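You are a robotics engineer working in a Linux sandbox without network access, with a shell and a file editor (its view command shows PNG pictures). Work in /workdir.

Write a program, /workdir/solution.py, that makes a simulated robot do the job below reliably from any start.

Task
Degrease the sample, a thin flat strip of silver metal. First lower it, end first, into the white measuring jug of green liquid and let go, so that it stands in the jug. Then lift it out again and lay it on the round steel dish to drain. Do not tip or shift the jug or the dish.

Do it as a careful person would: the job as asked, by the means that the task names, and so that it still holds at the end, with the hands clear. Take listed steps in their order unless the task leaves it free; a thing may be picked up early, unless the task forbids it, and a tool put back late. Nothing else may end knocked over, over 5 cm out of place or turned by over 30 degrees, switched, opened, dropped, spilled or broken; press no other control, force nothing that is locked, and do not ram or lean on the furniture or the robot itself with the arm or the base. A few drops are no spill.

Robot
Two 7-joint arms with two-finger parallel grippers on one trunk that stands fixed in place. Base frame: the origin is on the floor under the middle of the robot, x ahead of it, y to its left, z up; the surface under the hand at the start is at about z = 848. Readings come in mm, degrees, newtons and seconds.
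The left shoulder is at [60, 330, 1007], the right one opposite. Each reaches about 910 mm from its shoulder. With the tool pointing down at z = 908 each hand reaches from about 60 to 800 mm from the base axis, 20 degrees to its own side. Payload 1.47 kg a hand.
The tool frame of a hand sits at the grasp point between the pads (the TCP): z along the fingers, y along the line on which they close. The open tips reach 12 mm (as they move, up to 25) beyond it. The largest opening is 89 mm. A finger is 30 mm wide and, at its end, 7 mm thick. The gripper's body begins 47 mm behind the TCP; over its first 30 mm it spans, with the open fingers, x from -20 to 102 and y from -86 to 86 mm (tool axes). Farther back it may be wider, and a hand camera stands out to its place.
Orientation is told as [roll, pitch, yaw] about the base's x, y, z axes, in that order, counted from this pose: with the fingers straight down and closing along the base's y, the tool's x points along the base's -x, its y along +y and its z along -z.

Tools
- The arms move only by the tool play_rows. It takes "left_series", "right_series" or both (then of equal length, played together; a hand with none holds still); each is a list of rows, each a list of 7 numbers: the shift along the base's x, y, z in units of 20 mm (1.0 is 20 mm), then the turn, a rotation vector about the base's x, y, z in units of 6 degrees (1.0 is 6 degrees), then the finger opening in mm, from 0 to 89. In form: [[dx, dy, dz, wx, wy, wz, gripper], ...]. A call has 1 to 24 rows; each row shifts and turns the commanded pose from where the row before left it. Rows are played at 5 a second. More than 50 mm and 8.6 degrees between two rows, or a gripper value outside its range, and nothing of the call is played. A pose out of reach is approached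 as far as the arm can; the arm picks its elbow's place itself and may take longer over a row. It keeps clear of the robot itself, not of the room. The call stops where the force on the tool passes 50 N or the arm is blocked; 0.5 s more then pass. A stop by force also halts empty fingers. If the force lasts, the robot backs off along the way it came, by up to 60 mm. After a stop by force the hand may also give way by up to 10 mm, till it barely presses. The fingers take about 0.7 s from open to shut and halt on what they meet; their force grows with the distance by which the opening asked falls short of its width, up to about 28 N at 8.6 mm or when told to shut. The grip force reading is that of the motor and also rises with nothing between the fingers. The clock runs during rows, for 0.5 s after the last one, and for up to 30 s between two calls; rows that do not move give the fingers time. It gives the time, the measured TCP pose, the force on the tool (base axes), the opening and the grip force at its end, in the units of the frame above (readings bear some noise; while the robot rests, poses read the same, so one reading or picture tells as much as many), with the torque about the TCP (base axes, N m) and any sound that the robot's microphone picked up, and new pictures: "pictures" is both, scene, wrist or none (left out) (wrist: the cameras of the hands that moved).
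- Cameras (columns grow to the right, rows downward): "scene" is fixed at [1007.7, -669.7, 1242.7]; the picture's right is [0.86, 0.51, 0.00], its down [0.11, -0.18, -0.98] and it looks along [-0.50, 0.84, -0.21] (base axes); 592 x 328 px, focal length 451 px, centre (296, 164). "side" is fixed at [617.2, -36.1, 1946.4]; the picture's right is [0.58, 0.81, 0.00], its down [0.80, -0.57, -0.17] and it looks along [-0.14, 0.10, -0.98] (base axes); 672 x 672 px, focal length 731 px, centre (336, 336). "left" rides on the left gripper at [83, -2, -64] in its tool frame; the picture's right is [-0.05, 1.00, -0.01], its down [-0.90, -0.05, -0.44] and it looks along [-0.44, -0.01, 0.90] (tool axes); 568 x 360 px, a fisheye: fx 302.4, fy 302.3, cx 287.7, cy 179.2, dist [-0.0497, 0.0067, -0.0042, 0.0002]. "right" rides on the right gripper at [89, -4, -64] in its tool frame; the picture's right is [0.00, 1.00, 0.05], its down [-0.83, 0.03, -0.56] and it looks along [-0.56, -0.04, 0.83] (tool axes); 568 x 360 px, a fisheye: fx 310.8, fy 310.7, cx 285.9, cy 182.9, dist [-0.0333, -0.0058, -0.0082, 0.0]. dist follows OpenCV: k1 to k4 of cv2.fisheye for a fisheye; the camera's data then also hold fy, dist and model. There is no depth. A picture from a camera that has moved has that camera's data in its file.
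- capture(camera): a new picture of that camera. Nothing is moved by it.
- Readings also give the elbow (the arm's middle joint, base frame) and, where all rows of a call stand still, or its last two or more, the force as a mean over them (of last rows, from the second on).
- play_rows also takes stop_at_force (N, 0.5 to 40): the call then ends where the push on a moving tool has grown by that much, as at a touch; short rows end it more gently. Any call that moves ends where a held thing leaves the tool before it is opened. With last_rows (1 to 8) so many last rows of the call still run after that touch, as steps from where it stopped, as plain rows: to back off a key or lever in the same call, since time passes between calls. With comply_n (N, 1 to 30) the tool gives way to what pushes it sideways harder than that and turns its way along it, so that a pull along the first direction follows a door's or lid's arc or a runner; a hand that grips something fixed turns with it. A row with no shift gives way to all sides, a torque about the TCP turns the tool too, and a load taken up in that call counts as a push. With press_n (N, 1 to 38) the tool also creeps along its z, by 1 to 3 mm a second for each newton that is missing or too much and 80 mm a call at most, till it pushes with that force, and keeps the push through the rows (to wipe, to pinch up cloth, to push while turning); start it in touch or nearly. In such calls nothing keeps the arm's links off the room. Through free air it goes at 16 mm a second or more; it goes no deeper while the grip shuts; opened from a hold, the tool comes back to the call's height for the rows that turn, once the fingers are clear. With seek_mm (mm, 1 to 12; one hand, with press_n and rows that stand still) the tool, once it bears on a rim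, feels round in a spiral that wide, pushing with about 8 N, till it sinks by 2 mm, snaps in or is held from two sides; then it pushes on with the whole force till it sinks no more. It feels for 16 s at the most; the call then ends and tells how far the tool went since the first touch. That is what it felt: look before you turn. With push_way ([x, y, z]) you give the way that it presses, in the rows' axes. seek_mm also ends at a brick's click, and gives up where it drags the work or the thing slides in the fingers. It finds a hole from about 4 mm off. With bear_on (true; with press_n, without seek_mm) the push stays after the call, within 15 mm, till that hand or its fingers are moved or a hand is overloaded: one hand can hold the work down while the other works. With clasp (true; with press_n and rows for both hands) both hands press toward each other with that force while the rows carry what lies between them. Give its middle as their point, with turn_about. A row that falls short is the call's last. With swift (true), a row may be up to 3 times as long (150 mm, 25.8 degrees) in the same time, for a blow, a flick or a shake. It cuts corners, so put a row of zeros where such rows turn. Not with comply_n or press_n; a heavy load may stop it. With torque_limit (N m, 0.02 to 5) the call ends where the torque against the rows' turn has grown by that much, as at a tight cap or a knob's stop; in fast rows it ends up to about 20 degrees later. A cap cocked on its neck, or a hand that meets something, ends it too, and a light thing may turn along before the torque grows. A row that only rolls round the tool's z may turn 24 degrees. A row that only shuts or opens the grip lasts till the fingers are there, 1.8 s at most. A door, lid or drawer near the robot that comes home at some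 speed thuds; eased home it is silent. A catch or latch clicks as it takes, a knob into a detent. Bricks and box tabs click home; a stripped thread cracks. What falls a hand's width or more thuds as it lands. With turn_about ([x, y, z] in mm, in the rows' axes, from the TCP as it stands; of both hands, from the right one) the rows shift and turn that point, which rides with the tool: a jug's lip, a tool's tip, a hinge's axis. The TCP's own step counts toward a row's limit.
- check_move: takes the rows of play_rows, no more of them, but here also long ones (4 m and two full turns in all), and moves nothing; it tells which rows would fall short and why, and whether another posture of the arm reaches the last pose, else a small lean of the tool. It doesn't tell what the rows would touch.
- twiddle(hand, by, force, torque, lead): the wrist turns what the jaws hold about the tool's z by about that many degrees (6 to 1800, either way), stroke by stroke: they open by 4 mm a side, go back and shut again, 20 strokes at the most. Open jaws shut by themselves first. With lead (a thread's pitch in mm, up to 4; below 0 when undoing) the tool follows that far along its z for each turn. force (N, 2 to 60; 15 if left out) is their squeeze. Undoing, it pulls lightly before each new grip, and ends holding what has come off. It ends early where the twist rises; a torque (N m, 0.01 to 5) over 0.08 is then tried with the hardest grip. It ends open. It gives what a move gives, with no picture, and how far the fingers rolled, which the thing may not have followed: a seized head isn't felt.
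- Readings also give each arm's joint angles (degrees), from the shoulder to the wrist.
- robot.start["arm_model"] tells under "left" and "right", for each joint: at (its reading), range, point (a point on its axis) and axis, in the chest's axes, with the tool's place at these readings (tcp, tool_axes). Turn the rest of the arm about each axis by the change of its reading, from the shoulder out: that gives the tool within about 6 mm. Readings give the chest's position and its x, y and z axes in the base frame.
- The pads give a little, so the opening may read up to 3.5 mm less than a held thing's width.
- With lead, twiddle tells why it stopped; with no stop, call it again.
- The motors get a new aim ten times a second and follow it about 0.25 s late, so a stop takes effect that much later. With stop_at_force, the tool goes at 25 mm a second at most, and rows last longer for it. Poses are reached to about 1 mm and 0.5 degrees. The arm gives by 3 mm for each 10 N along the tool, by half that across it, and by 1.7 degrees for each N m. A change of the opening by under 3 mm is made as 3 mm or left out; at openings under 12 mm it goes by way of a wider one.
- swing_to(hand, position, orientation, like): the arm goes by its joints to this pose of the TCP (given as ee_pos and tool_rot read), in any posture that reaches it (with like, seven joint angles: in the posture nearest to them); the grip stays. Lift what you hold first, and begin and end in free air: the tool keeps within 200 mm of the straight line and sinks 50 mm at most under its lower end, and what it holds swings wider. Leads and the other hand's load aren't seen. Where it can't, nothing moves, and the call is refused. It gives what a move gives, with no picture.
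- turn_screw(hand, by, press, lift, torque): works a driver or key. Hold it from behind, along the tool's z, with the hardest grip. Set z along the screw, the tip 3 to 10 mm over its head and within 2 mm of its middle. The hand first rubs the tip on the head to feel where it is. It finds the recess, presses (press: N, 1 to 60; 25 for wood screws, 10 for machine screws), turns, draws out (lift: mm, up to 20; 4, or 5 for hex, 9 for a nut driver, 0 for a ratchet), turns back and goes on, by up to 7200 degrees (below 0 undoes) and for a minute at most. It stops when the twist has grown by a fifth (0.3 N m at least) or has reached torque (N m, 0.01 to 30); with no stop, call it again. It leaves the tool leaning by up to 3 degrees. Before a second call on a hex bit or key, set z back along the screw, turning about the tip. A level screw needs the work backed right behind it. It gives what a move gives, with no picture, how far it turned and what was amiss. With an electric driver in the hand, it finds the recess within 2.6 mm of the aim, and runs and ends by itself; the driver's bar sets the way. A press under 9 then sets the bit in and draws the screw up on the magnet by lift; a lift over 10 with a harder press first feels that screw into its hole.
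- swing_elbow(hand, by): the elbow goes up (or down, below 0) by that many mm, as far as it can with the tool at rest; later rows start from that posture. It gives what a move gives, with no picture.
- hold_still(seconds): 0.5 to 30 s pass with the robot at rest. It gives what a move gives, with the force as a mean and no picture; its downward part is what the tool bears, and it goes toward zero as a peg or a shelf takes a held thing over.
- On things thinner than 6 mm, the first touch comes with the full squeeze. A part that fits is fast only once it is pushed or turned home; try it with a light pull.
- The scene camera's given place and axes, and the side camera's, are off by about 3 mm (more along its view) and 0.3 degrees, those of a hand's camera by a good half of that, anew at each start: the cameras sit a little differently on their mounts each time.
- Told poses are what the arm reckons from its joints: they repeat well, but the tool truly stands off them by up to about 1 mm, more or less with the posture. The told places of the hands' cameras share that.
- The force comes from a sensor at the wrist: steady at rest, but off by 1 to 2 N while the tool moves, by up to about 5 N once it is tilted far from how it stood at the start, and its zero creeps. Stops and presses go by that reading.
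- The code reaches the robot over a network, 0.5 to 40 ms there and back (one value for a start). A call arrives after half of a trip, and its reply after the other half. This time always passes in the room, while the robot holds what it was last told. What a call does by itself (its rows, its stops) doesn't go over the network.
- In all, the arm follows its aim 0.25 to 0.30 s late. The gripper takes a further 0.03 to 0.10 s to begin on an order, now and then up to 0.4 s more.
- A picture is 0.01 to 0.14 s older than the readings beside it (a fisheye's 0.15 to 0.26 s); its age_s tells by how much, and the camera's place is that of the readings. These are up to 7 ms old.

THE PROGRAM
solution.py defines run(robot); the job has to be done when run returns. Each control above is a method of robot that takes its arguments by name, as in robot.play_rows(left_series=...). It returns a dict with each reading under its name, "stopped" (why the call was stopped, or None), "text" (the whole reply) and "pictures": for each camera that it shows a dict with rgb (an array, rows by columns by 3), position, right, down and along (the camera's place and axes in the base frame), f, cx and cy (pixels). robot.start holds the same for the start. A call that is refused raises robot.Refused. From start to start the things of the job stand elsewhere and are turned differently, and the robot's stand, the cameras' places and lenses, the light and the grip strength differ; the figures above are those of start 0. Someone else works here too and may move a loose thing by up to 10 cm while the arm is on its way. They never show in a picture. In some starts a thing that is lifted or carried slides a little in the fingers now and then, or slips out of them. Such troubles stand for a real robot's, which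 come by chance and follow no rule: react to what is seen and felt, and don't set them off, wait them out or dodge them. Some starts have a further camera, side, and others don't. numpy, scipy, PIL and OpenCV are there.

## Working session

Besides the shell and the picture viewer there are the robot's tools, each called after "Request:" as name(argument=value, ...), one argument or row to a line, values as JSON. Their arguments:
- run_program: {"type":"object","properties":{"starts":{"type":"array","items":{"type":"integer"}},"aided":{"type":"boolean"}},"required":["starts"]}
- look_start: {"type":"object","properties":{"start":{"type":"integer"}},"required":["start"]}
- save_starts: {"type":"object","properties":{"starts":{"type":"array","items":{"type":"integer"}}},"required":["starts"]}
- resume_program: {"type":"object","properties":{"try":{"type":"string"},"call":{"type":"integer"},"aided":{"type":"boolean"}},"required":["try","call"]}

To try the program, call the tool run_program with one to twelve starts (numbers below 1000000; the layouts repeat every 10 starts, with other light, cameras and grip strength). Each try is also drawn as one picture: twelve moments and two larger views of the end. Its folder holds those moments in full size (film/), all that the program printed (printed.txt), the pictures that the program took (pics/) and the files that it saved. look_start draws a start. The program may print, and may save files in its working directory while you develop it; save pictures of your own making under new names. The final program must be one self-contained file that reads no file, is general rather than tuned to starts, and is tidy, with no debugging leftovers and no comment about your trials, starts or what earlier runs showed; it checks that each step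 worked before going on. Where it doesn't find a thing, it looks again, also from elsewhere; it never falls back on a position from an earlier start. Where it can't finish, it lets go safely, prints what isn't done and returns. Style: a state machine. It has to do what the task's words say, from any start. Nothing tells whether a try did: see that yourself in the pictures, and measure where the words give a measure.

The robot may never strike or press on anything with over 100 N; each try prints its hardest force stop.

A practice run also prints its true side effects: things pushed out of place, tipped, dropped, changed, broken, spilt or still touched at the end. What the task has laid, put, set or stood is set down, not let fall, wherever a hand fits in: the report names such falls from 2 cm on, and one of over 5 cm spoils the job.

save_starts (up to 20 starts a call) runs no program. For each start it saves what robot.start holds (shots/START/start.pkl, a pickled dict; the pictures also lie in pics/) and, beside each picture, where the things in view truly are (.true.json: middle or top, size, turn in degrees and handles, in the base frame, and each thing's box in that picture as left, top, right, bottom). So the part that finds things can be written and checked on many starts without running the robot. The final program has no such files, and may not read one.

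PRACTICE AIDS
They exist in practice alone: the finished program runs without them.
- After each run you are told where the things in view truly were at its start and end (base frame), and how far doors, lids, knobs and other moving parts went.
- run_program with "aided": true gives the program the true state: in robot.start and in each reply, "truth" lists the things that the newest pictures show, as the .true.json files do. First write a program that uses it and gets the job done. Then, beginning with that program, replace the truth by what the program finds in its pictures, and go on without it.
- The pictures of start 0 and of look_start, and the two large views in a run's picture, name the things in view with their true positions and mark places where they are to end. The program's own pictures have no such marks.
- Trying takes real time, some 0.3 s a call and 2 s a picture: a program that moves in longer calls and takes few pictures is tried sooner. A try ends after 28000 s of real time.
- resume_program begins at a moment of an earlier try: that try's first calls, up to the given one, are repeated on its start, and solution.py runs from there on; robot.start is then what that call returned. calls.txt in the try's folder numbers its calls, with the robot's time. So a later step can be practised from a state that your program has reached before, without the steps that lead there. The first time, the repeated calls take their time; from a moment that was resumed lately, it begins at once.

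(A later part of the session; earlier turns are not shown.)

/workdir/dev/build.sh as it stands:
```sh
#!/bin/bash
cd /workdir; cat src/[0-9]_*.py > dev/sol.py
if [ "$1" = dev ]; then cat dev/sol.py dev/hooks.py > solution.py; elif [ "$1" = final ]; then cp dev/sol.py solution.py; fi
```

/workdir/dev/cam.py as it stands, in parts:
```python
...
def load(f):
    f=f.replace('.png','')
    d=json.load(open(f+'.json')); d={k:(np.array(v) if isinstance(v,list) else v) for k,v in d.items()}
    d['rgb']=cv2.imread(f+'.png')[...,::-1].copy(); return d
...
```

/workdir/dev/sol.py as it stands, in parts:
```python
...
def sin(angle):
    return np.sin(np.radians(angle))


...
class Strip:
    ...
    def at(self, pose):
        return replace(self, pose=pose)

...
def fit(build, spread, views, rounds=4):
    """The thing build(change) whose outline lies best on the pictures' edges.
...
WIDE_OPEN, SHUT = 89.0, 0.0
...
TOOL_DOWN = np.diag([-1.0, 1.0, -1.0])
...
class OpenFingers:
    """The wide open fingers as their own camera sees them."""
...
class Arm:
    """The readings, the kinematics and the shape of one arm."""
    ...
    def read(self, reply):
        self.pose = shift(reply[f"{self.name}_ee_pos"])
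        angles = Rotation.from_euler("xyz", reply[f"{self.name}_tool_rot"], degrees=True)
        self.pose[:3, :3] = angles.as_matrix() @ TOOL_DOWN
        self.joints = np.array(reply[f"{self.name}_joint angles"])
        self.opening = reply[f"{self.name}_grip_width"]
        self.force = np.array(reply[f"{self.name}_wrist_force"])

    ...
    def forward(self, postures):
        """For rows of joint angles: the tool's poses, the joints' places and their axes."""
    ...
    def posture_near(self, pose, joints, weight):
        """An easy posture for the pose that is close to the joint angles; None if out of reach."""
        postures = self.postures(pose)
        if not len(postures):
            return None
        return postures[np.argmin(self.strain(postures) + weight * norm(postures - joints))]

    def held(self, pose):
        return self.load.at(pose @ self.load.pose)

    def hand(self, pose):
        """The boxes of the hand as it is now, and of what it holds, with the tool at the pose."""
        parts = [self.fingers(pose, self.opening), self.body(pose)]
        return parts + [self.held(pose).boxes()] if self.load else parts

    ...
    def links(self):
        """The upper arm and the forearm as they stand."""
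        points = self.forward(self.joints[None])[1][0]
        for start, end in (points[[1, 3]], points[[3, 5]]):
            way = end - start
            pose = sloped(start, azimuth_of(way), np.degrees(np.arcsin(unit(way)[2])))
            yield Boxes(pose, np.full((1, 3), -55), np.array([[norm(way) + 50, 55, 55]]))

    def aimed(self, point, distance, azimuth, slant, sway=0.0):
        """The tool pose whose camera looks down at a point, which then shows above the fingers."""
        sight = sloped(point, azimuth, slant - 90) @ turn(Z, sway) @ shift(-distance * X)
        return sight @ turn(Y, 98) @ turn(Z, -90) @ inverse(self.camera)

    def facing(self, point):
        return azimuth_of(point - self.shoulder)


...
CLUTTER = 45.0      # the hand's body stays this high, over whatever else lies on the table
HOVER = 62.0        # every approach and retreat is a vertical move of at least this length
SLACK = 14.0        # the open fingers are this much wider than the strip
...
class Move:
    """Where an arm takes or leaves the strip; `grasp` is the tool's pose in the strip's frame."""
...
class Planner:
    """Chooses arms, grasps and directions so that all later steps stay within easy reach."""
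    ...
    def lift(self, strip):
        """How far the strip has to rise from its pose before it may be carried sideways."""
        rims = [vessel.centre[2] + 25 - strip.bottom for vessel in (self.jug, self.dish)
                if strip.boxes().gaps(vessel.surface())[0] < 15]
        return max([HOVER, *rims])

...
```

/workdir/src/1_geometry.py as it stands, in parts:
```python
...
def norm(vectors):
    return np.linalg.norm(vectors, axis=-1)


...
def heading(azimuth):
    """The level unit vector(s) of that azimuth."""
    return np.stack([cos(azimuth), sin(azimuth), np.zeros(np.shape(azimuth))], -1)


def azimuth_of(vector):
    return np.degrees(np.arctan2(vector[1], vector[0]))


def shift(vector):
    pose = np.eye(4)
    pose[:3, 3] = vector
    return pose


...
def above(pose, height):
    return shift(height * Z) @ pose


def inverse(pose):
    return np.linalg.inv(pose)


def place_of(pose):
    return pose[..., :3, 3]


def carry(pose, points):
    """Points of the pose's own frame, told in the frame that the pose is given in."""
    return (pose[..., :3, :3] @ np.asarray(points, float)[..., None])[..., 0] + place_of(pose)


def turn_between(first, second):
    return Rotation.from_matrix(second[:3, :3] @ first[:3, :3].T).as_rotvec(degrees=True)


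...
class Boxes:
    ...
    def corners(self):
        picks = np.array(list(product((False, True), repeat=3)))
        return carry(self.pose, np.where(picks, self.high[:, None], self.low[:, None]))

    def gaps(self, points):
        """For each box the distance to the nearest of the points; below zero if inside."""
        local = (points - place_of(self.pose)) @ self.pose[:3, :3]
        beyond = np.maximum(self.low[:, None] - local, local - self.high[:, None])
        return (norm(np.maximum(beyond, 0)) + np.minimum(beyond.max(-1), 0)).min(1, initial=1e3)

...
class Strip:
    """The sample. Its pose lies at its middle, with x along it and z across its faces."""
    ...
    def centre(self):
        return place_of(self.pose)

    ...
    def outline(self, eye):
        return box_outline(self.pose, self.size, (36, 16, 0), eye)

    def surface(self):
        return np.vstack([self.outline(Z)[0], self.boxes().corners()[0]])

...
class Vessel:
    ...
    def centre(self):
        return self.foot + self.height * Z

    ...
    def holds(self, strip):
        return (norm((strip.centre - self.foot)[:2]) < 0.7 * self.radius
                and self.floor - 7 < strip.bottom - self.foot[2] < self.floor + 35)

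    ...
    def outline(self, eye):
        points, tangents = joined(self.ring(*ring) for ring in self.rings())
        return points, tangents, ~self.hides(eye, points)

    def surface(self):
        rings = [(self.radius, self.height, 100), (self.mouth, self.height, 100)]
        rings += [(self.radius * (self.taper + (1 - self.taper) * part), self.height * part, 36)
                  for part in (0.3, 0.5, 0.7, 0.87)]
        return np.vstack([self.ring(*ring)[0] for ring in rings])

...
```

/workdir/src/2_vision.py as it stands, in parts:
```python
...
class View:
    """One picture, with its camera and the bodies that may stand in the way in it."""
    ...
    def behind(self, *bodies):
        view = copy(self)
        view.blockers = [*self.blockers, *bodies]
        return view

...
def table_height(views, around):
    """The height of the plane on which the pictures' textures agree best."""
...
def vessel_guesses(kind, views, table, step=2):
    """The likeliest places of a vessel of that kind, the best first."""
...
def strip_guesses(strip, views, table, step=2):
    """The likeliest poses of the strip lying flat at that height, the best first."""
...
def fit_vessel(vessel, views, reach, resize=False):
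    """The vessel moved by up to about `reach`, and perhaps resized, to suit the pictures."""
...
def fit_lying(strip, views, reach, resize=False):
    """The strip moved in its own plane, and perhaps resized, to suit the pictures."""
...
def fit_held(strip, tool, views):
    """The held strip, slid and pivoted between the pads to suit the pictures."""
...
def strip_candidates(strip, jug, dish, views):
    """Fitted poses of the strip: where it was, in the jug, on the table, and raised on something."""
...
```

```bash
cd /workdir && cat > src/5_rig.py <<'E'
# ---------------------------------------------------------------------------- moving and looking

class Setback(Exception):
    """A step has not worked."""


class Rig:
    """The robot's controls, each with a check that it did what was asked."""

    def __init__(self, robot):
        self.robot = robot
        self.arms = [Arm(name, robot.start) for name in ("left", "right")]
        self.cameras = list(robot.start["pictures"])
        self.table = self.arms[0].shoulder[2] - 160
        self.things = []
        for arm in self.arms:
            if arm.opening > WIDE_OPEN - 1:
                view = View(robot.start["pictures"][arm.name])
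                seen = fit(lambda change: OpenFingers(arm.pose @ shift(change)), [2.5] * 3, [view])
                arm.camera_error = place_of(inverse(arm.pose) @ seen.pose)
        self.first_views = [self.view(*named) for named in robot.start["pictures"].items()]

    def view(self, camera, picture):
        view = View(picture)
        for arm in self.arms:
            fingers, body, *load = arm.hand(arm.pose)
            if arm.name == camera:
                view.eye -= arm.pose[:3, :3] @ arm.camera_error
                view.blockers += [fingers, *load]
            else:
                view.blockers += [fingers, body, *load, *arm.links()]
        return view

    def look(self, *cameras):
        self.call("hold_still", seconds=0.5)
        return [self.view(name, self.robot.capture(camera=name)["pictures"][name]) for name in cameras]

    def call(self, control, **arguments):
        """Runs a control; tells why it was stopped, if it was."""
        try:
            reply = getattr(self.robot, control)(**arguments)
        except self.robot.Refused as refusal:
            raise Setback(f"{control} was refused: {refusal}") from refusal
        for arm in self.arms:
            arm.read(reply)
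        for arm in self.arms:
            if arm.load and (arm.opening < arm.load.width - 10 or "left the tool" in str(reply["stopped"])):
                arm.load = None
                raise Setback("the strip has slipped out of the fingers")
        return reply["stopped"]

    def grip(self, arm, opening):
        arm.order = float(opening)
        self.call("play_rows", **{f"{arm.name}_series": [[0.0] * 6 + [arm.order]] * 2})

    def feel(self, arm, goal, step, force=None):
        """Goes straight toward the goal by `step` a row; tells whether a touch ended the move."""
        way, twist = place_of(goal - arm.pose), turn_between(arm.pose, goal)
        count = int(max(norm(way) / step, norm(twist) / 3)) + 1
        row = [*(way / count / 20).tolist(), *(twist / count / 6).tolist(), arm.order]
        guard = {"stop_at_force": force} if force else {}
        for done in range(0, count, 24):
            if self.call("play_rows", **{f"{arm.name}_series": [row] * min(count - done, 24)}, **guard):
                return True
        if norm(place_of(goal - arm.pose)) > 4 or norm(turn_between(arm.pose, goal)) > 3:
            raise Setback("the hand has fallen short of its goal")
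        return False

    def glide(self, arm, goal, step=12, force=None):
        if self.feel(arm, goal, step, force):
            raise Setback("the hand has met something on its way")

    def room(self, arm, pose, obstacles):
        """The least distance of the hand and its load from the things and from the table's clutter."""
        return min(min(part.gaps(obstacles).min(), part.corners()[..., 2].min() - self.table - CLUTTER)
                   for part in arm.hand(pose))

    def obstacles(self):
        return np.vstack([np.zeros((0, 3)), *(thing.surface() for thing in self.things)])

    def route(self, arm, goal, end, cruise):
        """Postures on the way to the goal that keep the load on a straight course, `cruise` high at least."""
        anchor = arm.load.centre if arm.load else np.zeros(3)
        first, last = carry(arm.pose, anchor), carry(goal, anchor)
        count = int(abs(end - arm.joints).max() / (40 if arm.load else 70)) + 1
        postures = []
        for part in np.linspace(0, 1, count + 1):
            spot, blend = first + part * (last - first), arm.joints + part * (end - arm.joints)
            if 0 < part < 1 or spot[2] < cruise:
                spot[2] = max(spot[2], cruise)
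                pose = arm.forward(blend[None])[0][0]
                posture = arm.posture_near(shift(spot - carry(pose, anchor)) @ pose, blend, 0.05)
                postures.append(blend if posture is None else posture)
        return np.array([*postures, end])

    def travel(self, arm, goal, then=None):
        """Swings through free air to the goal, into a posture that also suits the pose `then`."""
        end = arm.joints
        for pose in (goal,) if then is None else (then, goal):
            end = arm.posture_near(pose, end, 0.003 if end is arm.joints else 0.03)
            if end is None:
                raise Setback("a pose is out of reach")
        obstacles = self.obstacles()
        needed = min(18, *(self.room(arm, pose, obstacles) for pose in (arm.pose, goal))) - 4
        for cruise in self.table + np.arange(0, 420, 30):
            postures = self.route(arm, goal, end, cruise)
            steps = np.linspace([arm.joints, *postures[:-1]], postures, 12).reshape(-1, 7)
            if all(self.room(arm, pose, obstacles) > needed for pose in arm.forward(steps)[0]):
                break
        else:
            raise Setback("there is no free way for the arm")
        for pose, posture in zip([*arm.forward(postures)[0][:-1], goal], postures):
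            angles = Rotation.from_matrix(pose[:3, :3] @ TOOL_DOWN).as_euler("xyz", degrees=True)
            if self.call("swing_to", hand=arm.name, position=place_of(pose).tolist(),
                         orientation=angles.tolist(), like=posture.tolist()):
                raise Setback("the arm has met something on its way")

    def park(self, arm):
        """Takes the hand up and aside, where its camera overlooks the table."""
        pose = arm.aimed(np.array([640, 0, self.table]), 700, -50 * np.sign(arm.shoulder[1]), 48)
        if norm(place_of(pose - arm.pose)) > 20:
            self.travel(arm, pose)

    def make_room_for(self, arm):
        for other in self.arms:
            if other is not arm:
                self.park(other)

    def inspect(self, point, distance):
        """Two views of a point from either side, taken by the arm that does it most easily."""
        obstacles, options = self.obstacles(), []
        arms = [arm for arm in self.arms if arm.load] or self.arms
        for arm, slant, farther in product(arms, range(0, 51, 10), (0, 40, 80, 140)):
            poses = [arm.aimed(point, distance + farther, arm.facing(point), slant, sway) for sway in (-16, 16)]
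            poses.sort(key=lambda pose: norm(place_of(pose - arm.pose)))
            if min(self.room(arm, pose, obstacles) for pose in poses) > 25:
                cost = slant / 20 + farther / 40 + norm(place_of(poses[0] - arm.pose)) / 200
                options.append((cost + sum(map(arm.effort, poses)), arm, poses))
        cost, arm, poses = min(options, key=lambda option: option[0], default=(np.inf, None, None))
        views = []
        if cost < np.inf:
            self.make_room_for(arm)
            for pose in poses:
                self.travel(arm, pose)
                views += self.look(arm.name)
        return views

    def overviews(self):
        """Sets of views of the whole table, and then of its parts from other places."""
        for arm in self.arms:
            if not arm.load:
                self.park(arm)
        yield self.look(*self.cameras)
        for y, x in product((0, -260, 260), (480, 760)):
            if views := self.inspect(np.array([x, y, self.table]), 400):
                yield views


E
cat > src/6_job.py <<'E'
# ---------------------------------------------------------------------------- the job

SURE, STILL_THERE = 0.6, 0.5    # shares of an outline that have to show in the pictures
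MOST_SETBACKS = 12


class State(Enum):
    SURVEY = auto()
    FIND_VESSELS = auto()
    FIND_STRIP = auto()
    TAKE = auto()
    DIP = auto()
    LAY = auto()
    RECOVER = auto()
    CLEAR_OFF = auto()
    GIVE_UP = auto()
    END = auto()


class Job:
    """The state machine. Each state is a method that returns the next state or raises a Setback."""

    def __init__(self, robot):
        self.rig = Rig(robot)
        self.arm = self.rig.arms[0]
        self.jug = self.dish = self.planner = self.strip = None
        self.overview = []
        self.left_in = None     # the kind of vessel in which the strip was last let go on purpose
        self.dipped = self.laid = False
        self.failed_grasps = []

    def run(self):
        state, setbacks = State.SURVEY, 0
        while state is not State.END:
            try:
                state = getattr(self, state.name.lower())()
            except Setback as setback:
                print(f"{state.name}: {setback}")
                setbacks += 1
                state = State.RECOVER if setbacks <= MOST_SETBACKS else State.GIVE_UP

    def survey(self):
        self.overview = self.rig.first_views + next(self.rig.overviews())
        self.rig.table = table_height(self.overview, self.rig.table)
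        return State.FIND_VESSELS

    def find_vessels(self):
        self.jug = self.jug or self.find_vessel(Jug)
        self.note_things()
        self.dish = self.dish or self.find_vessel(Dish)
        self.note_things()
        self.planner = Planner(self.rig.arms, self.jug, self.dish)
        return self.carry_on() if self.arm.load else State.FIND_STRIP

    def find_strip(self):
        for guess in self.strip_places():
            views = self.past_vessels(self.rig.inspect(guess.centre + 40 * sin(guess.tilt) * Z, 210))
            found = max(strip_candidates(guess, self.jug, self.dish, views),
                        key=lambda strip: support(strip.outline, views))
            if self.strip is None:
                found = fit_lying(found, views, 2, resize=True)
            if support(found.outline, views) > SURE:
                break
        else:
            raise Setback("the strip is nowhere to be seen")
        self.strip = found
        self.note_things()
        if self.jug.holds(found):
            self.dipped = self.left_in is Jug
        elif self.dish.holds(found):
            self.laid = self.left_in is Dish
        else:
            self.dipped = False
        return State.CLEAR_OFF if self.laid else State.TAKE

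    def take(self):
        onward = self.planner.lay if self.dipped else self.planner.dip
        move = self.planner.take(self.strip, onward, self.failed_grasps)
        if move.cost == np.inf:
            raise Setback("no hand can take the strip where it is")
        rig, arm, self.arm = self.rig, move.arm, move.arm
        rig.make_room_for(arm)
        rig.grip(arm, move.strip.width + SLACK)
        rig.travel(arm, above(move.tool, HOVER), move.tool)
        self.failed_grasps.append(move.tool)
        for height in (HOVER, 32, 9):
            rig.glide(arm, above(move.tool, height), 4, force=6)
            views = self.past_vessels(rig.look(arm.name))
            seen = fit_lying(move.strip, views, 2)
            if support(seen.outline, views) < STILL_THERE or norm(seen.centre - move.strip.centre) > 6:
                raise Setback("the strip is no longer where it was")
            if move.strip.tilt < 3:
                move.strip = seen
        on_table = move.strip.tilt < 3 and move.strip.bottom < rig.table + 6
        if rig.feel(arm, above(move.tool, -6 if on_table else 0), 1.5, force=3):
            rig.glide(arm, above(arm.pose, 2.6))
        rig.grip(arm, SHUT)
        if abs(arm.opening - move.strip.width + 1.5) > 4:
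            raise Setback("the fingers have not closed on the strip's edges")
        self.failed_grasps.pop()
        arm.load, self.left_in = move.strip.at(inverse(move.grasp)), None
        if on_table:
            self.level(arm.held(arm.pose).bottom)
        self.note_things()
        clear = above(arm.pose, self.planner.lift(move.strip))
        rig.glide(arm, above(arm.pose, 12), 3)
        rig.glide(arm, clear, 10)
        return self.carry_on()

    def dip(self):
        return self.set_down(self.planner.dip, self.jug)

    def lay(self):
        return self.set_down(self.planner.lay, self.dish)

    def recover(self):
        arm = self.arm
        if not arm.load and arm.order == SHUT:
            self.rig.grip(arm, self.strip.width + SLACK)
        if self.rig.room(arm, arm.pose, self.rig.obstacles()) < 12:
            self.rig.glide(arm, above(arm.pose, self.planner.lift(arm.held(arm.pose)) if arm.load else HOVER))
        self.overview = []
        return State.FIND_VESSELS

    def clear_off(self):
        for arm in self.rig.arms:
            self.rig.park(arm)
        print("Done: the strip has stood in the jug and now lies on the dish.")
        return State.END

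    def give_up(self):
        print("Not done")
        return State.END

    def carry_on(self):
        return State.LAY if self.dipped else State.DIP

    def note_things(self):
        self.rig.things = [thing for thing in (self.jug, self.dish, None if self.arm.load else self.strip) if thing]

    def past_vessels(self, views):
        return [view.behind(self.jug, self.dish) for view in views]

    def level(self, table):
        """Takes over the table's height as felt; the rims stay where they were seen."""
        self.rig.table = table
        for vessel in (self.jug, self.dish):
            vessel.height, vessel.foot[2] = vessel.centre[2] - table, table

    def overviews(self):
        if self.overview:
            yield self.overview
        yield from self.rig.overviews()

    def find_vessel(self, kind):
        for overview in self.overviews():
            for guess in vessel_guesses(kind, overview, self.rig.table):
                views = self.rig.inspect(guess.centre, 130 + 1.5 * guess.radius)
                found = fit_vessel(fit_vessel(guess, views, 6), views, 2, resize=True)
                if support(found.outline, views) > SURE:
                    return fit_handle(found, views + overview) if kind is Jug else found
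        raise Setback(f"the {kind.__name__.lower()} is nowhere to be seen")

    def strip_places(self):
        if self.strip:
            yield self.strip
        for overview in self.overviews():
            yield from strip_guesses(self.strip or Strip(np.eye(4)), self.past_vessels(overview), self.rig.table)

    def set_down(self, plan, vessel):
        """Carries the strip over the vessel, lowers it till it bears, lets go and withdraws."""
        rig, arm = self.rig, self.arm
        for _ in range(3):
            move = plan(Move(arm, self.strip, inverse(arm.load.pose)))
            if move.cost == np.inf:
                raise Setback("the strip can't be set down as it is held")
            rig.travel(arm, above(move.tool, self.planner.lift(move.strip)), move.tool)
            load, arm.load = arm.load, None
            views = rig.look(*rig.cameras)
            arm.load = load
            before = arm.held(arm.pose)
            self.strip = fit_held(before, arm.pose, [views[rig.cameras.index(arm.name)]])
            support(vessel.outline, views, 2)
            break
        rig.glide(arm, above(move.tool, 20), 4, force=5)
        if not rig.feel(arm, above(move.tool, -10), 1.5, force=2.5):
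            raise Setback("the strip has found no support")
        self.strip, arm.load, self.left_in = arm.held(arm.pose), None, type(vessel)
        self.note_things()
        rig.grip(arm, self.strip.width + SLACK)
        rig.glide(arm, above(arm.pose, HOVER), 8)
        return State.FIND_STRIP


def run(robot):
    Job(robot).run()
E
cat > dev/hooks.py <<'E'


# ================= DEV HOOKS
import pickle as _pk, time as _tm, functools as _ft, inspect as _in, traceback as _tb
np.set_printoptions(precision=1, suppress=True, linewidth=200)
_T = {}; _S = dict(n=0, t=0, saved=0, job=None)
def _truth():
    out = {}
    for k, t in _T.items():
        c = np.array(t['centre'], float)
        if k == 'jug': c = c - 18 * heading(t['yaw'])
        out[k] = dict(t, c=c)
    return out
class _Robot:
    def __init__(s, r):
        s.r = r; s.start = r.start; s.Refused = r.Refused; s.note(r.start)
    def note(s, rep):
        for t in rep.get('truth', []):
            k = t['name'].split()[-1]
            if k in _T and k != 'bar' and norm(np.array(t['centre']) - _T[k]['centre']) > 1.5: print('   !! moved', k, _T[k]['centre'], '->', t['centre'])
            _T[k] = t
    def __getattr__(s, name):
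        def f(**kw):
            rep = getattr(s.r, name)(**kw); _S['n'] += 1; s.note(rep); _S['t'] = rep.get('time', _S['t'])
            if name in ('play_rows', 'swing_to'):
                h = kw.get('hand') or ('left' if 'left_series' in kw else 'right')
                rel = ''
                if 'bar' in _T:
                    R = Rotation.from_euler('xyz', rep[h + '_tool_rot'], degrees=True).as_matrix() @ TOOL_DOWN
                    b = _T['bar']; rel = f"bar {b['centre']} y{b['yaw']} t{b['tilt']}"
                    if rep[h + '_finger_force'] > 10: rel += f" rel {(np.array(b['centre']) - rep[h + '_ee_pos']) @ R}"
                dq = f"dq {abs(np.array(kw['like']) - rep[h + '_joint angles']).max():.0f}" if 'like' in kw else ''
                print(f"    #{_S['n']} {_S['t']:.0f}s {name[:5]} {h[0]} {np.array(rep[h + '_ee_pos'])} F{np.array(rep[h + '_wrist_force'])} g{rep[h + '_grip_width']}/{rep[h + '_finger_force']} {dq} {rel} {(rep['stopped'] or '')[:70]}")
            return rep
        return f
def _err(o):
    T = _truth()
    if isinstance(o, Strip):
        s = f"strip {o.centre} az {azimuth_of(o.pose[:3,0]):.1f} tilt {o.tilt:.1f} size {o.size}"
        if 'bar' in T: s += f" ERR {o.centre - T['bar']['c']} (yaw {T['bar']['yaw']} tilt {T['bar']['tilt']})"
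        return s
    if isinstance(o, Vessel):
        k = type(o).__name__.lower(); s = f"{k} {o.centre} r {o.radius:.1f} h {o.height:.1f} handle {getattr(o, 'handle', None)}"
        if k in T: s += f" ERR {o.centre - (*T[k]['c'][:2], T[k]['foot_top_z'][1])} yaw {T[k]['yaw']}"
        return s
    return str(o)
def _save(tag, **kw):
    kw['views'] = [(dict(v.picture), v.eye, [(type(b).__name__, vars(b)) for b in v.blockers]) for v in kw['views']]
    for k, v in kw.items():
        if isinstance(v, (Strip, Vessel)): kw[k] = (type(v).__name__, vars(v))
    _S['saved'] += 1
    _pk.dump(dict(kw, truth=_truth()), open(f"v{_S['saved']:02d}_{tag}.pkl", 'wb'))
_support = support
def support(outline, views, slack=1):
    r = _support(outline, views, slack); fr = _in.currentframe().f_back
    if fr.f_code.co_qualname.startswith('Job.') and '<' not in fr.f_code.co_qualname:
        print(f"  SEE {fr.f_code.co_name} v{_S['saved'] + 1:02d} sup {r:.2f} {[round(float(_support(outline, [v], slack)), 2) for v in views]}", _err(outline.__self__))
        j = _S['job']; _save(fr.f_code.co_name, views=views, thing=outline.__self__, jug=j.jug, dish=j.dish, strip=j.strip, tool=j.arm.pose, load=j.arm.load, arm=j.arm.name, cams=j.rig.cameras)
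    return r
def _wrap(f):
    def g(*a, **k):
        r = f(*a, **k); print('  ', f.__name__, _err(r)); return r
    return g
fit_handle = _wrap(fit_handle); fit_held = _wrap(fit_held); table_height = _wrap(table_height)
def _state(f):
    @_ft.wraps(f)
    def g(s):
        print(f"== {f.__name__} #{_S['n']} t={_S['t']:.0f} cpu={_tm.process_time():.0f}"); return f(s)
    return g
for _s in State:
    if hasattr(Job, _s.name.lower()): setattr(Job, _s.name.lower(), _state(getattr(Job, _s.name.lower())))
def _plan(f):
    @_ft.wraps(f)
    def g(s, *a, **k):
        m = f(s, *a, **k)
        if _in.currentframe().f_back.f_code.co_qualname.startswith('Job.'):
            z = m.grasp[:3, 2]
            print(f"  PLAN {f.__name__} {m.arm.name} cost {m.cost:.1f} slant {np.degrees(np.arctan2(-z[0], -z[2])):.0f} roll {0 if m.grasp[1,1] > 0 else 180} g {place_of(m.grasp)} az {azimuth_of(m.strip.pose[:3,0]):.0f} rise {np.degrees(np.arcsin(m.strip.pose[2,0])):.1f} tool {place_of(m.tool)}")
        return m
    return g
for _n in ('take', 'dip', 'lay'): setattr(Planner, _n, _plan(getattr(Planner, _n)))
def run(robot):
    r = _Robot(robot)
    try:
        j = _S['job'] = Job(r)
        print('cams', j.rig.cameras, [a.camera_error for a in j.rig.arms], 'table', _T.get('jug', {}).get('foot_top_z'))
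        j.run()
    except Exception:
        print(_tb.format_exc())
    print('END', _S['n'], 'calls', _S['t'], 's cpu', round(_tm.process_time()))
    print('\n' * 2500)
E
bash dev/build.sh dev; python -c "import solution"
```

```text
(no output)
```

Request:
run_program(
  starts=[30,22],
  aided=true,
)

```text
start 30: the program ran to its end; ended at 357 s after 210 calls; force stops 0; side effects: none; picture: runs/008_start30/film.png
truly, at the start (base frame, mm): marked flat bar middle [425.0, -7.0, 851.0], turned -1.0 degrees; measuring jug middle [638.0, -18.0, 903.0], turned 27.0 degrees; steel parts dish middle [794.0, 87.0, 869.0], turned 111.0 degrees; sanding block middle [570.0, -299.0, 863.0], turned -78.0 degrees
truly, at the end (base frame, mm): marked flat bar middle [644.0, -39.0, 920.0], turned 149.0 degrees; measuring jug middle [638.0, -18.0, 903.0], turned 27.0 degrees; steel parts dish middle [794.0, 87.0, 869.0], turned 111.0 degrees; wire brush middle [856.0, -217.0, 868.0], turned 81.0 degrees; sanding block middle [570.0, -299.0, 863.0], turned -78.0 degrees
truly, parts that move: lift table pump handle turns from 0 (shut) to 40 (open) degrees: 0 at the start, 0 to 0 on the way, 0 at the end

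start 22: the program ran to its end; ended at 211 s after 190 calls; force stops 0; side effects: flat bar is still touched; picture: runs/008_start22/film.png
truly, at the start (base frame, mm): marked flat bar middle [357.0, -94.0, 855.0], turned 26.0 degrees; measuring jug middle [721.0, 56.0, 908.0], turned -26.0 degrees; steel parts dish middle [575.0, 172.0, 873.0], turned -21.0 degrees
truly, at the end (base frame, mm): marked flat bar middle [650.0, 149.0, 922.0], turned -16.0 degrees; measuring jug middle [722.0, 56.0, 908.0], turned -26.0 degrees; steel parts dish middle [575.0, 172.0, 873.0], turned -21.0 degrees; wire brush middle [888.0, -105.0, 872.0], turned 46.0 degrees; sanding block middle [562.0, -245.0, 867.0], turned 0.0 degrees
```

```bash
cd /workdir && grep -v '^$' runs/008_start22/printed.txt | cut -c1-200 | head -150
```

```text
cams ['scene', 'right', 'left', 'side'] [array([-1.1, -0.5,  0. ]), array([ 1.6,  0.2, -0.4])] table [852.0, 963.0]
== survey #0 t=0 cpu=1
    #1 3s swing l [ 331.6  364.  1209.4] F[ 2.1 -1.4  1.2] g88.9/0.1 dq 7 bar [357.0, -94.0, 855.0] y26.0 t0 
    #2 4s swing r [ 317.8 -379.3 1209.3] F[ 0.1  0.2 -0.2] g88.9/0.0 dq 0 bar [357.0, -94.0, 855.0] y26.0 t0 
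   table_height 861.1
== find_vessels #7 t=6 cpu=7
    #8 14s swing l [ 497.7  236.3 1137.9] F[ 0.9 -0.2  0.4] g88.9/0.1 dq 1 bar [357.0, -94.0, 855.0] y26.0 t0 
    #9 16s swing l [ 663.3  109.4 1067. ] F[ 0.5 -0.2  0.2] g88.9/0.1 dq 2 bar [357.0, -94.0, 855.0] y26.0 t0 
    #12 18s swing l [ 642.8   59.6 1064.6] F[0.8 0.5 0.1] g88.9/0.0 dq 1 bar [357.0, -94.0, 855.0] y26.0 t0 
  SEE find_vessel v01 sup 0.83 [0.84, 0.83] jug [704.5  63.7 963.7] r 47.9 h 102.6 handle None ERR [-0.3 -0.2  0.7] yaw -26.0
   fit_handle jug [704.5  63.7 963.7] r 47.9 h 102.6 handle 334 ERR [-0.3 -0.2  0.7] yaw -26.0
    #15 24s swing l [ 514.5  150.4 1035.1] F[1.3 0.9 0.1] g88.9/0.1 dq 3 bar [357.0, -94.0, 855.0] y26.0 t0 
    #18 27s swing l [ 536.7  223.1 1035.9] F[ 0.5 -0.3  0.2] g88.9/0.1 dq 0 bar [357.0, -94.0, 855.0] y26.0 t0 
  SEE find_vessel v02 sup 0.66 [0.72, 0.6] dish [574.6 168.9 901.8] r 72.5 h 40.7 handle None ERR [-0.4 -3.1  7.8] yaw -21.0
== find_strip #20 t=28 cpu=12
    #21 36s swing l [347.7 -31.8 966.6] F[-0.5 -0.9  0. ] g88.9/0.0 dq 2 bar [357.0, -94.0, 855.0] y26.0 t0 
    #24 39s swing l [301.3 -65.9 966.6] F[1.1 0.  0.1] g88.9/0.1 dq 4 bar [357.0, -94.0, 855.0] y26.0 t0 
  SEE find_strip v03 sup 1.00 [0.99, 1.0] strip [356.4 -95.  854.2] az 26.0 tilt 0.7 size [139.3  40.7   6. ] ERR [-0.6 -1.  -0.8] (yaw 26.0 tilt 0)
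== take #26 t=40 cpu=25
  PLAN take left cost 0.9 slant -0 roll 180 g [59.7  0.  21.7] az 26 rise -0.4 tool [410.3 -68.9 875.5]
    #27 52s play_ l [301.3 -65.9 966.5] F[1.1 0.4 0. ] g54.7/0.0  bar [357.0, -94.0, 855.0] y26.0 t0 
    #28 54s swing l [410.3 -68.8 937.9] F[ 0.1 -0.5 -0.5] g54.7/0.2 dq 1 bar [357.0, -94.0, 855.0] y26.0 t0 
    #29 55s play_ l [410.3 -68.5 937.5] F[-0.2 -0.2 -0.2] g54.7/0.0  bar [357.0, -94.0, 855.0] y26.0 t0 
  SEE take v04 sup 0.98 [0.98] strip [356.  -95.6 854.2] az 26.4 tilt 0.7 size [139.3  40.7   6. ] ERR [-1.  -1.6 -0.8] (yaw 26.0 tilt 0)
    #32 58s play_ l [409.9 -69.8 906.5] F[-0.3 -0.2  0. ] g54.7/0.0  bar [357.0, -94.0, 855.0] y26.0 t0 
  SEE take v05 sup 0.94 [0.94] strip [356.  -95.6 854.2] az 26.4 tilt 0.7 size [139.3  40.7   6. ] ERR [-1.  -1.6 -0.8] (yaw 26.0 tilt 0)
    #35 61s play_ l [409.  -69.4 884.8] F[ 0.  -0.3  0.1] g54.7/0.1  bar [357.0, -94.0, 855.0] y26.0 t0 
  SEE take v06 sup 0.83 [0.83] strip [356.5 -95.4 854.2] az 26.4 tilt 0.7 size [139.3  40.7   6. ] ERR [-0.5 -1.4 -0.8] (yaw 26.0 tilt 0)
    #38 65s play_ l [409.4 -69.6 875.2] F[ 0.  -0.1  0.5] g54.7/0.5  bar [357.0, -94.0, 855.0] y26.0 t0 stopped in row 10 (left hand): the force on the tool changed by as muc
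    #39 66s play_ l [409.4 -69.7 877.6] F[-0.2 -0.2  0. ] g54.7/0.0  bar [357.0, -94.0, 855.0] y26.0 t0 
    #40 67s play_ l [409.3 -69.5 877.5] F[-0.1  0.1  0.1] g39.9/21.8  bar [357.0, -95.0, 855.0] y26.0 t0 rel [-58.   -0.5  23. ] 
    #41 69s play_ l [409.2 -69.8 890.1] F[-0.1 -0.1 -2.5] g39.9/22.2  bar [357.0, -95.0, 868.0] y26.0 t0 rel [-57.9  -0.7  22.3] 
    #42 70s play_ l [409.4 -68.9 939.2] F[-0.3 -0.3 -0.1] g0.0/14.8  bar [358.0, -96.0, 855.0] y25.0 t0 rel [-57.5   1.7  84.6] stopped in row 5 (left hand): the held thing left the tool; the comman
TAKE: the strip has slipped out of the fingers
== recover #42 t=70 cpu=29
    #43 72s play_ l [409.5 -68.8 939.2] F[-0.2 -0.4 -0.2] g54.0/0.1  bar [358.0, -96.0, 855.0] y25.0 t0 
== find_vessels #43 t=72 cpu=29
== find_strip #43 t=72 cpu=29
    #44 74s swing l [384.  -50.2 968.1] F[ 0.  -0.6 -0.1] g54.0/0.0 dq 12 bar [358.0, -96.0, 855.0] y25.0 t0 
    #45 75s swing l [359.3 -32.1 996.7] F[ 0.2 -1.1  0.1] g54.0/0.0 dq 2 bar [358.0, -96.0, 855.0] y25.0 t0 
    #48 78s swing l [292.3 -78.8 995.1] F[0.7 0.1 0.1] g54.0/0.2 dq 3 bar [358.0, -96.0, 855.0] y25.0 t0 
  SEE find_strip v07 sup 0.99 [1.0, 0.99] strip [358.1 -96.5 855.5] az 24.5 tilt 0.0 size [139.3  40.7   6. ] ERR [ 0.1 -0.5  0.5] (yaw 25.0 tilt 0)
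== take #50 t=79 cpu=36
  PLAN take left cost 2.0 slant -0 roll 180 g [60.9  0.  21.7] az 24 rise 0.0 tool [413.5 -71.3 877.2]
    #51 92s play_ l [292.8 -78.3 995. ] F[1.2 0.4 0.1] g54.0/0.1  bar [358.0, -96.0, 855.0] y25.0 t0 
    #52 94s swing l [413.6 -71.5 939.4] F[-0.1 -0.2 -0.2] g54.0/0.0 dq 1 bar [358.0, -96.0, 855.0] y25.0 t0 
    #53 94s play_ l [413.6 -71.5 939.4] F[-0.4 -0.1 -0.1] g54.0/0.1  bar [358.0, -96.0, 855.0] y25.0 t0 
  SEE take v08 sup 0.96 [0.96] strip [358.9 -96.8 855.5] az 24.6 tilt 0.0 size [139.3  40.7   6. ] ERR [ 0.9 -0.8  0.5] (yaw 25.0 tilt 0)
    #56 98s play_ l [414.1 -71.4 908.8] F[ 0.  -0.2 -0.2] g54.0/0.0  bar [358.0, -96.0, 855.0] y25.0 t0 
  SEE take v09 sup 0.90 [0.9] strip [358.9 -96.7 855.5] az 24.7 tilt 0.0 size [139.3  40.7   6. ] ERR [ 0.9 -0.7  0.5] (yaw 25.0 tilt 0)
    #59 101s play_ l [414.7 -71.2 885.9] F[-0.1 -0.3  0.1] g54.0/0.0  bar [358.0, -96.0, 855.0] y25.0 t0 
  SEE take v10 sup 0.81 [0.81] strip [359.3 -96.5 855.5] az 24.7 tilt 0.0 size [139.3  40.7   6. ] ERR [ 1.3 -0.5  0.5] (yaw 25.0 tilt 0)
    #62 104s play_ l [414.2 -71.3 874.9] F[-0.2 -0.1  0.6] g54.0/0.2  bar [358.0, -96.0, 855.0] y25.0 t0 stopped in row 9 (left hand): the force on the tool changed by as much
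    #63 105s play_ l [414.  -71.5 877. ] F[ 0.1 -0.3  0. ] g54.0/0.0  bar [358.0, -96.0, 855.0] y25.0 t0 
    #64 106s play_ l [414.  -71.4 876.9] F[ 0.1 -0.2 -0.3] g39.9/22.5  bar [358.0, -96.0, 855.0] y24.0 t0 rel [-61.2  -1.2  21.9] 
    #65 108s play_ l [414.7 -70.8 889.4] F[ 0.2 -0.3 -2.8] g39.9/22.0  bar [359.0, -96.0, 867.0] y25.0 t1 rel [-61.2  -0.5  22.2] 
    #66 110s play_ l [413.3 -71.3 938.5] F[-0.1 -0.3 -3. ] g39.9/22.1  bar [358.0, -96.0, 917.0] y25.0 t0 rel [-60.4  -0.7  21.8] 
== dip #66 t=110 cpu=43
  PLAN dip left cost 1.9 slant -0 roll 180 g [60.9 -0.  21.7] az -15 rise 76.0 tool [720.7  59.4 988.8]
    #67 111s swing l [ 413.2  -70.8 1084. ] F[ 0.1 -0.6 -2.4] g39.9/21.5 dq 0 bar [358.0, -96.0, 1062.0] y25.0 t0 rel [-60.6  -0.2  22.2] 
    #68 112s swing l [ 532.4  -26.3 1095.1] F[ 0.5 -0.3 -2.4] g39.9/21.7 dq 2 bar [481.0, -45.0, 1061.0] y13.0 t24 rel [-60.6  -0.7  22.1] 
    #69 114s swing l [ 634.2   21.1 1117.5] F[ 1.5 -0.4 -2. ] g39.9/21.6 dq 8 bar [604.0, 6.0, 1062.0] y9.0 t50 rel [-61.   -0.6  22.2] 
    #70 115s swing l [ 720.4   58.5 1126.6] F[ 2.5 -0.6 -1.6] g39.9/21.6 dq 1 bar [726.0, 57.0, 1062.0] y-15.0 t76 rel [-61.2  -0.2  21.6] 
    #71 116s swing l [ 720.9   58.8 1121.2] F[ 2.6 -0.4 -1.5] g39.9/21.9 dq 1 bar [726.0, 57.0, 1056.0] y-15.0 t76 rel [-61.8   0.2  21.3] 
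   fit_held strip [ 728.9   56.7 1052.6] az -14.2 tilt 75.4 size [139.3  40.7   6. ] ERR [ 1.9 -0.3 -4.4] (yaw -15.0 tilt 76)
  SEE set_down v11 sup 0.84 [0.82, 0.95, 0.61, 0.01] jug [704.5  63.7 963.7] r 47.9 h 111.5 handle 334 ERR [-0.3 -0.2  0.7] yaw -26.0
    #77 123s play_ l [ 720.6   59.3 1027.5] F[ 3.  -0.3 -1.3] g39.9/21.4  bar [727.0, 57.0, 963.0] y-15.0 t77 rel [-61.    0.4  22.1] 
    #78 124s play_ l [ 721.2   59.7 1007.7] F[ 2.9 -0.5 -1.3] g39.9/21.8  bar [727.0, 58.0, 943.0] y-15.0 t77 rel [-61.4   0.   21.4] 
    #79 128s play_ l [720.9  59.1 990.3] F[ 3.2 -0.2  1. ] g39.9/21.6  bar [727.0, 58.0, 925.0] y-16.0 t77 rel [-61.9  -0.4  21.6] stopped in row 16 (left hand): the force on the tool changed by as mu
    #80 129s play_ l [720.9  59.1 990.3] F[ 2.7 -0.4  0.8] g54.7/0.0  bar [729.0, 57.0, 925.0] y-16.0 t75 
    #81 131s play_ l [ 720.4   59.7 1052.6] F[ 3.2 -0.4  0.6] g54.7/0.1  bar [729.0, 57.0, 925.0] y-16.0 t75 
== find_strip #81 t=131 cpu=43
    #82 133s swing l [ 705.8   80.4 1060.7] F[ 2.1 -0.2  0.2] g54.7/0.0 dq 1 bar [729.0, 57.0, 925.0] y-16.0 t75 
    #83 135s swing l [ 691.   101.  1067.3] F[ 0.8 -0.4  0.3] g54.7/0.0 dq 2 bar [729.0, 57.0, 925.0] y-16.0 t75 
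    #86 137s swing l [ 669.6   46.8 1066.9] F[1.4 0.9 0.1] g54.7/0.1 dq 3 bar [729.0, 57.0, 925.0] y-16.0 t75 
  SEE find_strip v12 sup 0.80 [0.75, 0.85] strip [728.1  55.9 922. ] az -16.7 tilt 73.8 size [139.3  40.7   6. ] ERR [-0.9 -1.1 -3. ] (yaw -16.0 tilt 75)
== take #88 t=138 cpu=51
  PLAN take left cost 1.7 slant -0 roll 180 g [62.7  0.  21.7] az -17 rise 73.8 tool [724.6  56.1 988.2]
    #89 147s play_ l [ 669.5   46.9 1066.7] F[1.3 0.8 0.1] g54.7/0.1  bar [729.0, 57.0, 925.0] y-16.0 t75 
    #90 148s swing l [ 697.3   51.9 1059.3] F[2.  0.4 1. ] g54.7/0.0 dq 2 bar [729.0, 57.0, 925.0] y-16.0 t75 
    #91 150s swing l [ 725.1   55.9 1050.5] F[ 3.  -0.1  1.1] g54.7/0.1 dq 1 bar [729.0, 57.0, 925.0] y-16.0 t75 
    #92 151s play_ l [ 724.1   56.2 1049.6] F[ 3.2 -0.4  1. ] g54.7/0.0  bar [729.0, 57.0, 925.0] y-16.0 t75 
  SEE take v13 sup 0.91 [0.91] strip [729.3  57.1 924.8] az -17.7 tilt 73.8 size [139.3  40.7   6. ] ERR [ 0.3  0.1 -0.2] (yaw -16.0 tilt 75)
    #95 154s play_ l [ 724.7   56.2 1020.3] F[3.  0.  0.7] g54.7/0.1  bar [729.0, 57.0, 925.0] y-16.0 t75 
  SEE take v14 sup 0.90 [0.9] strip [729.2  56.9 924.9] az -17.7 tilt 73.8 size [139.3  40.7   6. ] ERR [ 0.2 -0.1 -0.1] (yaw -16.0 tilt 75)
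    #98 157s play_ l [724.9  56.5 997.6] F[ 2.8 -0.1  1.1] g54.7/0.0  bar [729.0, 57.0, 925.0] y-16.0 t75 
  SEE take v15 sup 0.83 [0.83] strip [729.4  57.4 925. ] az -20.0 tilt 73.8 size [139.3  40.7   6. ] ERR [0.4 0.4 0. ] (yaw -16.0 tilt 75)
    #101 160s play_ l [724.6  56.6 988.2] F[ 2.9 -0.2  1.1] g54.7/0.0  bar [729.0, 57.0, 925.0] y-16.0 t75 
    #102 161s play_ l [724.8  56.9 988.3] F[3.3 0.3 1.1] g40.3/21.7  bar [729.0, 56.0, 925.0] y-18.0 t75 rel [-59.6   0.4  21.7] 
    #103 163s play_ l [ 724.6   55.7 1000.2] F[ 2.6 -0.2 -1.3] g39.9/21.7  bar [730.0, 55.0, 929.0] y-16.0 t76 rel [-66.9  -0.   25. ] 
    #104 166s play_ l [ 724.9   57.5 1122.6] F[ 3.1 -0.2 -1.8] g39.9/22.3  bar [730.0, 57.0, 1051.0] y-17.0 t76 rel [-67.4  -0.1  24.7] 
== lay #104 t=166 cpu=52
  PLAN lay left cost 0.2 slant -0 roll 180 g [62.7 -0.  21.7] az -15 rise 18.4 tool [639.5 151.5 931.3]
    #105 168s swing l [ 685.1  104.1 1092.8] F[ 2.  -0.1 -1.7] g39.9/21.7 dq 1 bar [657.0, 111.0, 1027.0] y-16.0 t48 rel [-67.3  -0.1  25.2] 
    #106 169s swing l [ 639.6  151.5 1072. ] F[ 1.3  0.3 -2.8] g39.9/22.1 dq 1 bar [658.0, 147.0, 982.0] y169.0 t97 rel [-10.   -0.4  91.4] 
    #107 170s swing l [ 642.6  152.2 1010.3] F[ 0.   2.3 16.4] g39.9/21.9 dq 2 bar [659.0, 148.0, 922.0] y163.0 t95 rel [-14.4  -0.3  88.7] 
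   fit_held strip [586.6 167.  977.4] az -14.9 tilt 12.1 size [139.3  40.7   6. ] ERR [-72.4  19.   55.4] (yaw 163.0 tilt 95)
  SEE set_down v16 sup 0.74 [0.84, 0.72, 0.6, 0.0] dish [574.6 168.9 901.8] r 72.5 h 49.6 handle None ERR [-0.4 -3.1  7.8] yaw -21.0
    #113 173s play_ l [ 643.1  151.9 1007.6] F[ 0.8  0.4 -2.4] g39.9/22.2  bar [659.0, 148.0, 926.0] y165.0 t95 rel [-12.7  -0.2  82.3] stopped in row 3 (left hand): the force on the tool changed by a
LAY: the hand has met something on its way
== recover #113 t=173 cpu=52
== find_vessels #113 t=173 cpu=52
== lay #113 t=173 cpu=52
  PLAN lay left cost 0.2 slant -0 roll 180 g [62.7 -0.  21.7] az -15 rise 18.4 tool [639.5 151.5 931.3]
    #114 174s swing l [ 642.3  152.3 1004.7] F[ 1.2  2.1 10. ] g39.9/21.8 dq 2 bar [658.0, 148.0, 922.0] y165.0 t95 rel [-12.4   0.3  83.4] 
   fit_held strip [583.5 168.1 971. ] az -14.9 tilt 12.7 size [139.3  40.7   6. ] ERR [-74.5  20.1  49. ] (yaw 165.0 tilt 95)
  SEE set_down v17 sup 0.76 [0.84, 0.77, 0.62, 0.0] dish [574.6 168.9 901.8] r 72.5 h 49.6 handle None ERR [-0.4 -3.1  7.8] yaw -21.0
    #120 176s play_ l [ 641.1  151.8 1004.7] F[ 1.   0.1 -1.5] g39.9/21.2  bar [656.0, 148.0, 922.0] y165.0 t94 rel [-12.4  -0.2  83.2] stopped in row 3 (left hand): the force on the tool changed by a
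LAY: the hand has met something on its way
== recover #120 t=176 cpu=53
== find_vessels #120 t=176 cpu=53
== lay #120 t=176 cpu=53
  PLAN lay left cost 0.2 slant -0 roll 180 g [62.7 -0.  21.7] az -15 rise 18.4 tool [639.5 151.5 931.3]
    #121 177s swing l [ 641.3  151.8 1004.6] F[ 0.4  1.4 10.3] g39.9/21.9 dq 1 bar [656.0, 148.0, 922.0] y165.0 t94 rel [-13.3  -0.1  82.9] 
   fit_held strip [582.7 167.2 966.6] az -14.8 tilt 15.1 size [139.3  40.7   6. ] ERR [-73.3  19.2  44.6] (yaw 165.0 tilt 94)
  SEE set_down v18 sup 0.75 [0.84, 0.75, 0.62, 0.0] dish [574.6 168.9 901.8] r 72.5 h 49.6 handle None ERR [-0.4 -3.1  7.8] yaw -21.0
    #127 180s play_ l [ 642.5  151.6 1004.1] F[ 0.5  0.8 -0.8] g39.9/22.1  bar [656.0, 148.0, 922.0] y165.0 t93 rel [-15.    0.   81.9] stopped in row 3 (left hand): the force on the tool changed by a
LAY: the hand has met something on its way
== recover #127 t=180 cpu=53
== find_vessels #127 t=180 cpu=53
== lay #127 t=180 cpu=53
  PLAN lay left cost 0.2 slant -0 roll 180 g [62.7 -0.  21.7] az -15 rise 18.4 tool [639.5 151.5 931.3]
    #128 181s swing l [ 641.8  151.6 1004.3] F[1.3 1.4 9.6] g39.9/22.1 dq 1 bar [656.0, 148.0, 922.0] y165.0 t93 rel [-13.8  -0.1  82.4] 
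   fit_held strip [582.6 167.  968. ] az -14.6 tilt 13.8 size [139.3  40.7   6. ] ERR [-73.4  19.   46. ] (yaw 165.0 tilt 93)
  SEE set_down v19 sup 0.75 [0.84, 0.75, 0.63, 0.0] dish [574.6 168.9 901.8] r 72.5 h 49.6 handle None ERR [-0.4 -3.1  7.8] yaw -21.0
    #134 183s play_ l [ 640.7  152.  1004.2] F[1.4 0.4 0.2] g39.9/21.4  bar [655.0, 148.0, 922.0] y165.0 t94 rel [-12.7   0.   82.6] stopped in row 3 (left hand): the force on the tool changed by as m
LAY: the hand has met something on its way
== recover #134 t=183 cpu=54
== find_vessels #134 t=183 cpu=54
== lay #134 t=183 cpu=54
  PLAN lay left cost 0.2 slant -0 roll 180 g [62.7 -0.  21.7] az -15 rise 18.4 tool [639.5 151.5 931.3]
    #135 184s swing l [ 641.   151.9 1004.1] F[ 0.6  1.8 10.6] g39.9/21.9 dq 1 bar [655.0, 148.0, 922.0] y165.0 t93 rel [-13.7   0.1  82.2] 
   fit_held strip [581.9 167.3 966.5] az -14.7 tilt 15.2 size [139.3  40.7   6. ] ERR [-73.1  19.3  44.5] (yaw 165.0 tilt 93)
  SEE set_down v20 sup 0.74 [0.83, 0.73, 0.63, 0.0] dish [574.6 168.9 901.8] r 72.5 h 49.6 handle None ERR [-0.4 -3.1  7.8] yaw -21.0
    #141 187s play_ l [ 640.6  151.9 1004. ] F[ 0.9  0.4 -1. ] g39.9/21.7  bar [654.0, 148.0, 922.0] y165.0 t93 rel [-13.5   0.2  82.1] stopped in row 3 (left hand): the force on the tool changed by a
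LAY: the hand has met something on its way
== recover #141 t=187 cpu=54
== find_vessels #141 t=187 cpu=54
== lay #141 t=187 cpu=54
  PLAN lay left cost 0.2 slant -0 roll 180 g [62.7 -0.  21.7] az -15 rise 18.4 tool [639.5 151.5 931.3]
    #142 188s swing l [ 641.2  151.7 1003.9] F[0.7 1.2 9.5] g39.9/21.1 dq 1 bar [655.0, 148.0, 922.0] y165.0 t93 rel [-13.7  -0.1  82. ] 
   fit_held strip [581.1 167.3 967.3] az -14.6 tilt 13.8 size [139.3  40.7   6. ] ERR [-73.9  19.3  45.3] (yaw 165.0 tilt 93)
  SEE set_down v21 sup 0.76 [0.84, 0.75, 0.65, 0.0] dish [574.6 168.9 901.8] r 72.5 h 49.6 handle None ERR [-0.4 -3.1  7.8] yaw -21.0
    #148 190s play_ l [ 641.2  151.8 1003.8] F[1.2 0.2 0.4] g39.9/21.6  bar [654.0, 148.0, 922.0] y165.0 t93 rel [-14.    0.3  81.7] stopped in row 3 (left hand): the force on the tool changed by as m
LAY: the hand has met something on its way
== recover #148 t=190 cpu=55
== find_vessels #148 t=190 cpu=55
== lay #148 t=190 cpu=55
  PLAN lay left cost 0.2 slant -0 roll 180 g [62.7 -0.  21.7] az -15 rise 18.4 tool [639.5 151.5 931.3]
    #149 191s swing l [ 641.1  151.8 1003.7] F[ 0.5  1.5 10.2] g39.9/21.6 dq 1 bar [654.0, 148.0, 922.0] y165.0 t93 rel [-14.5   0.3  81.5] 
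```

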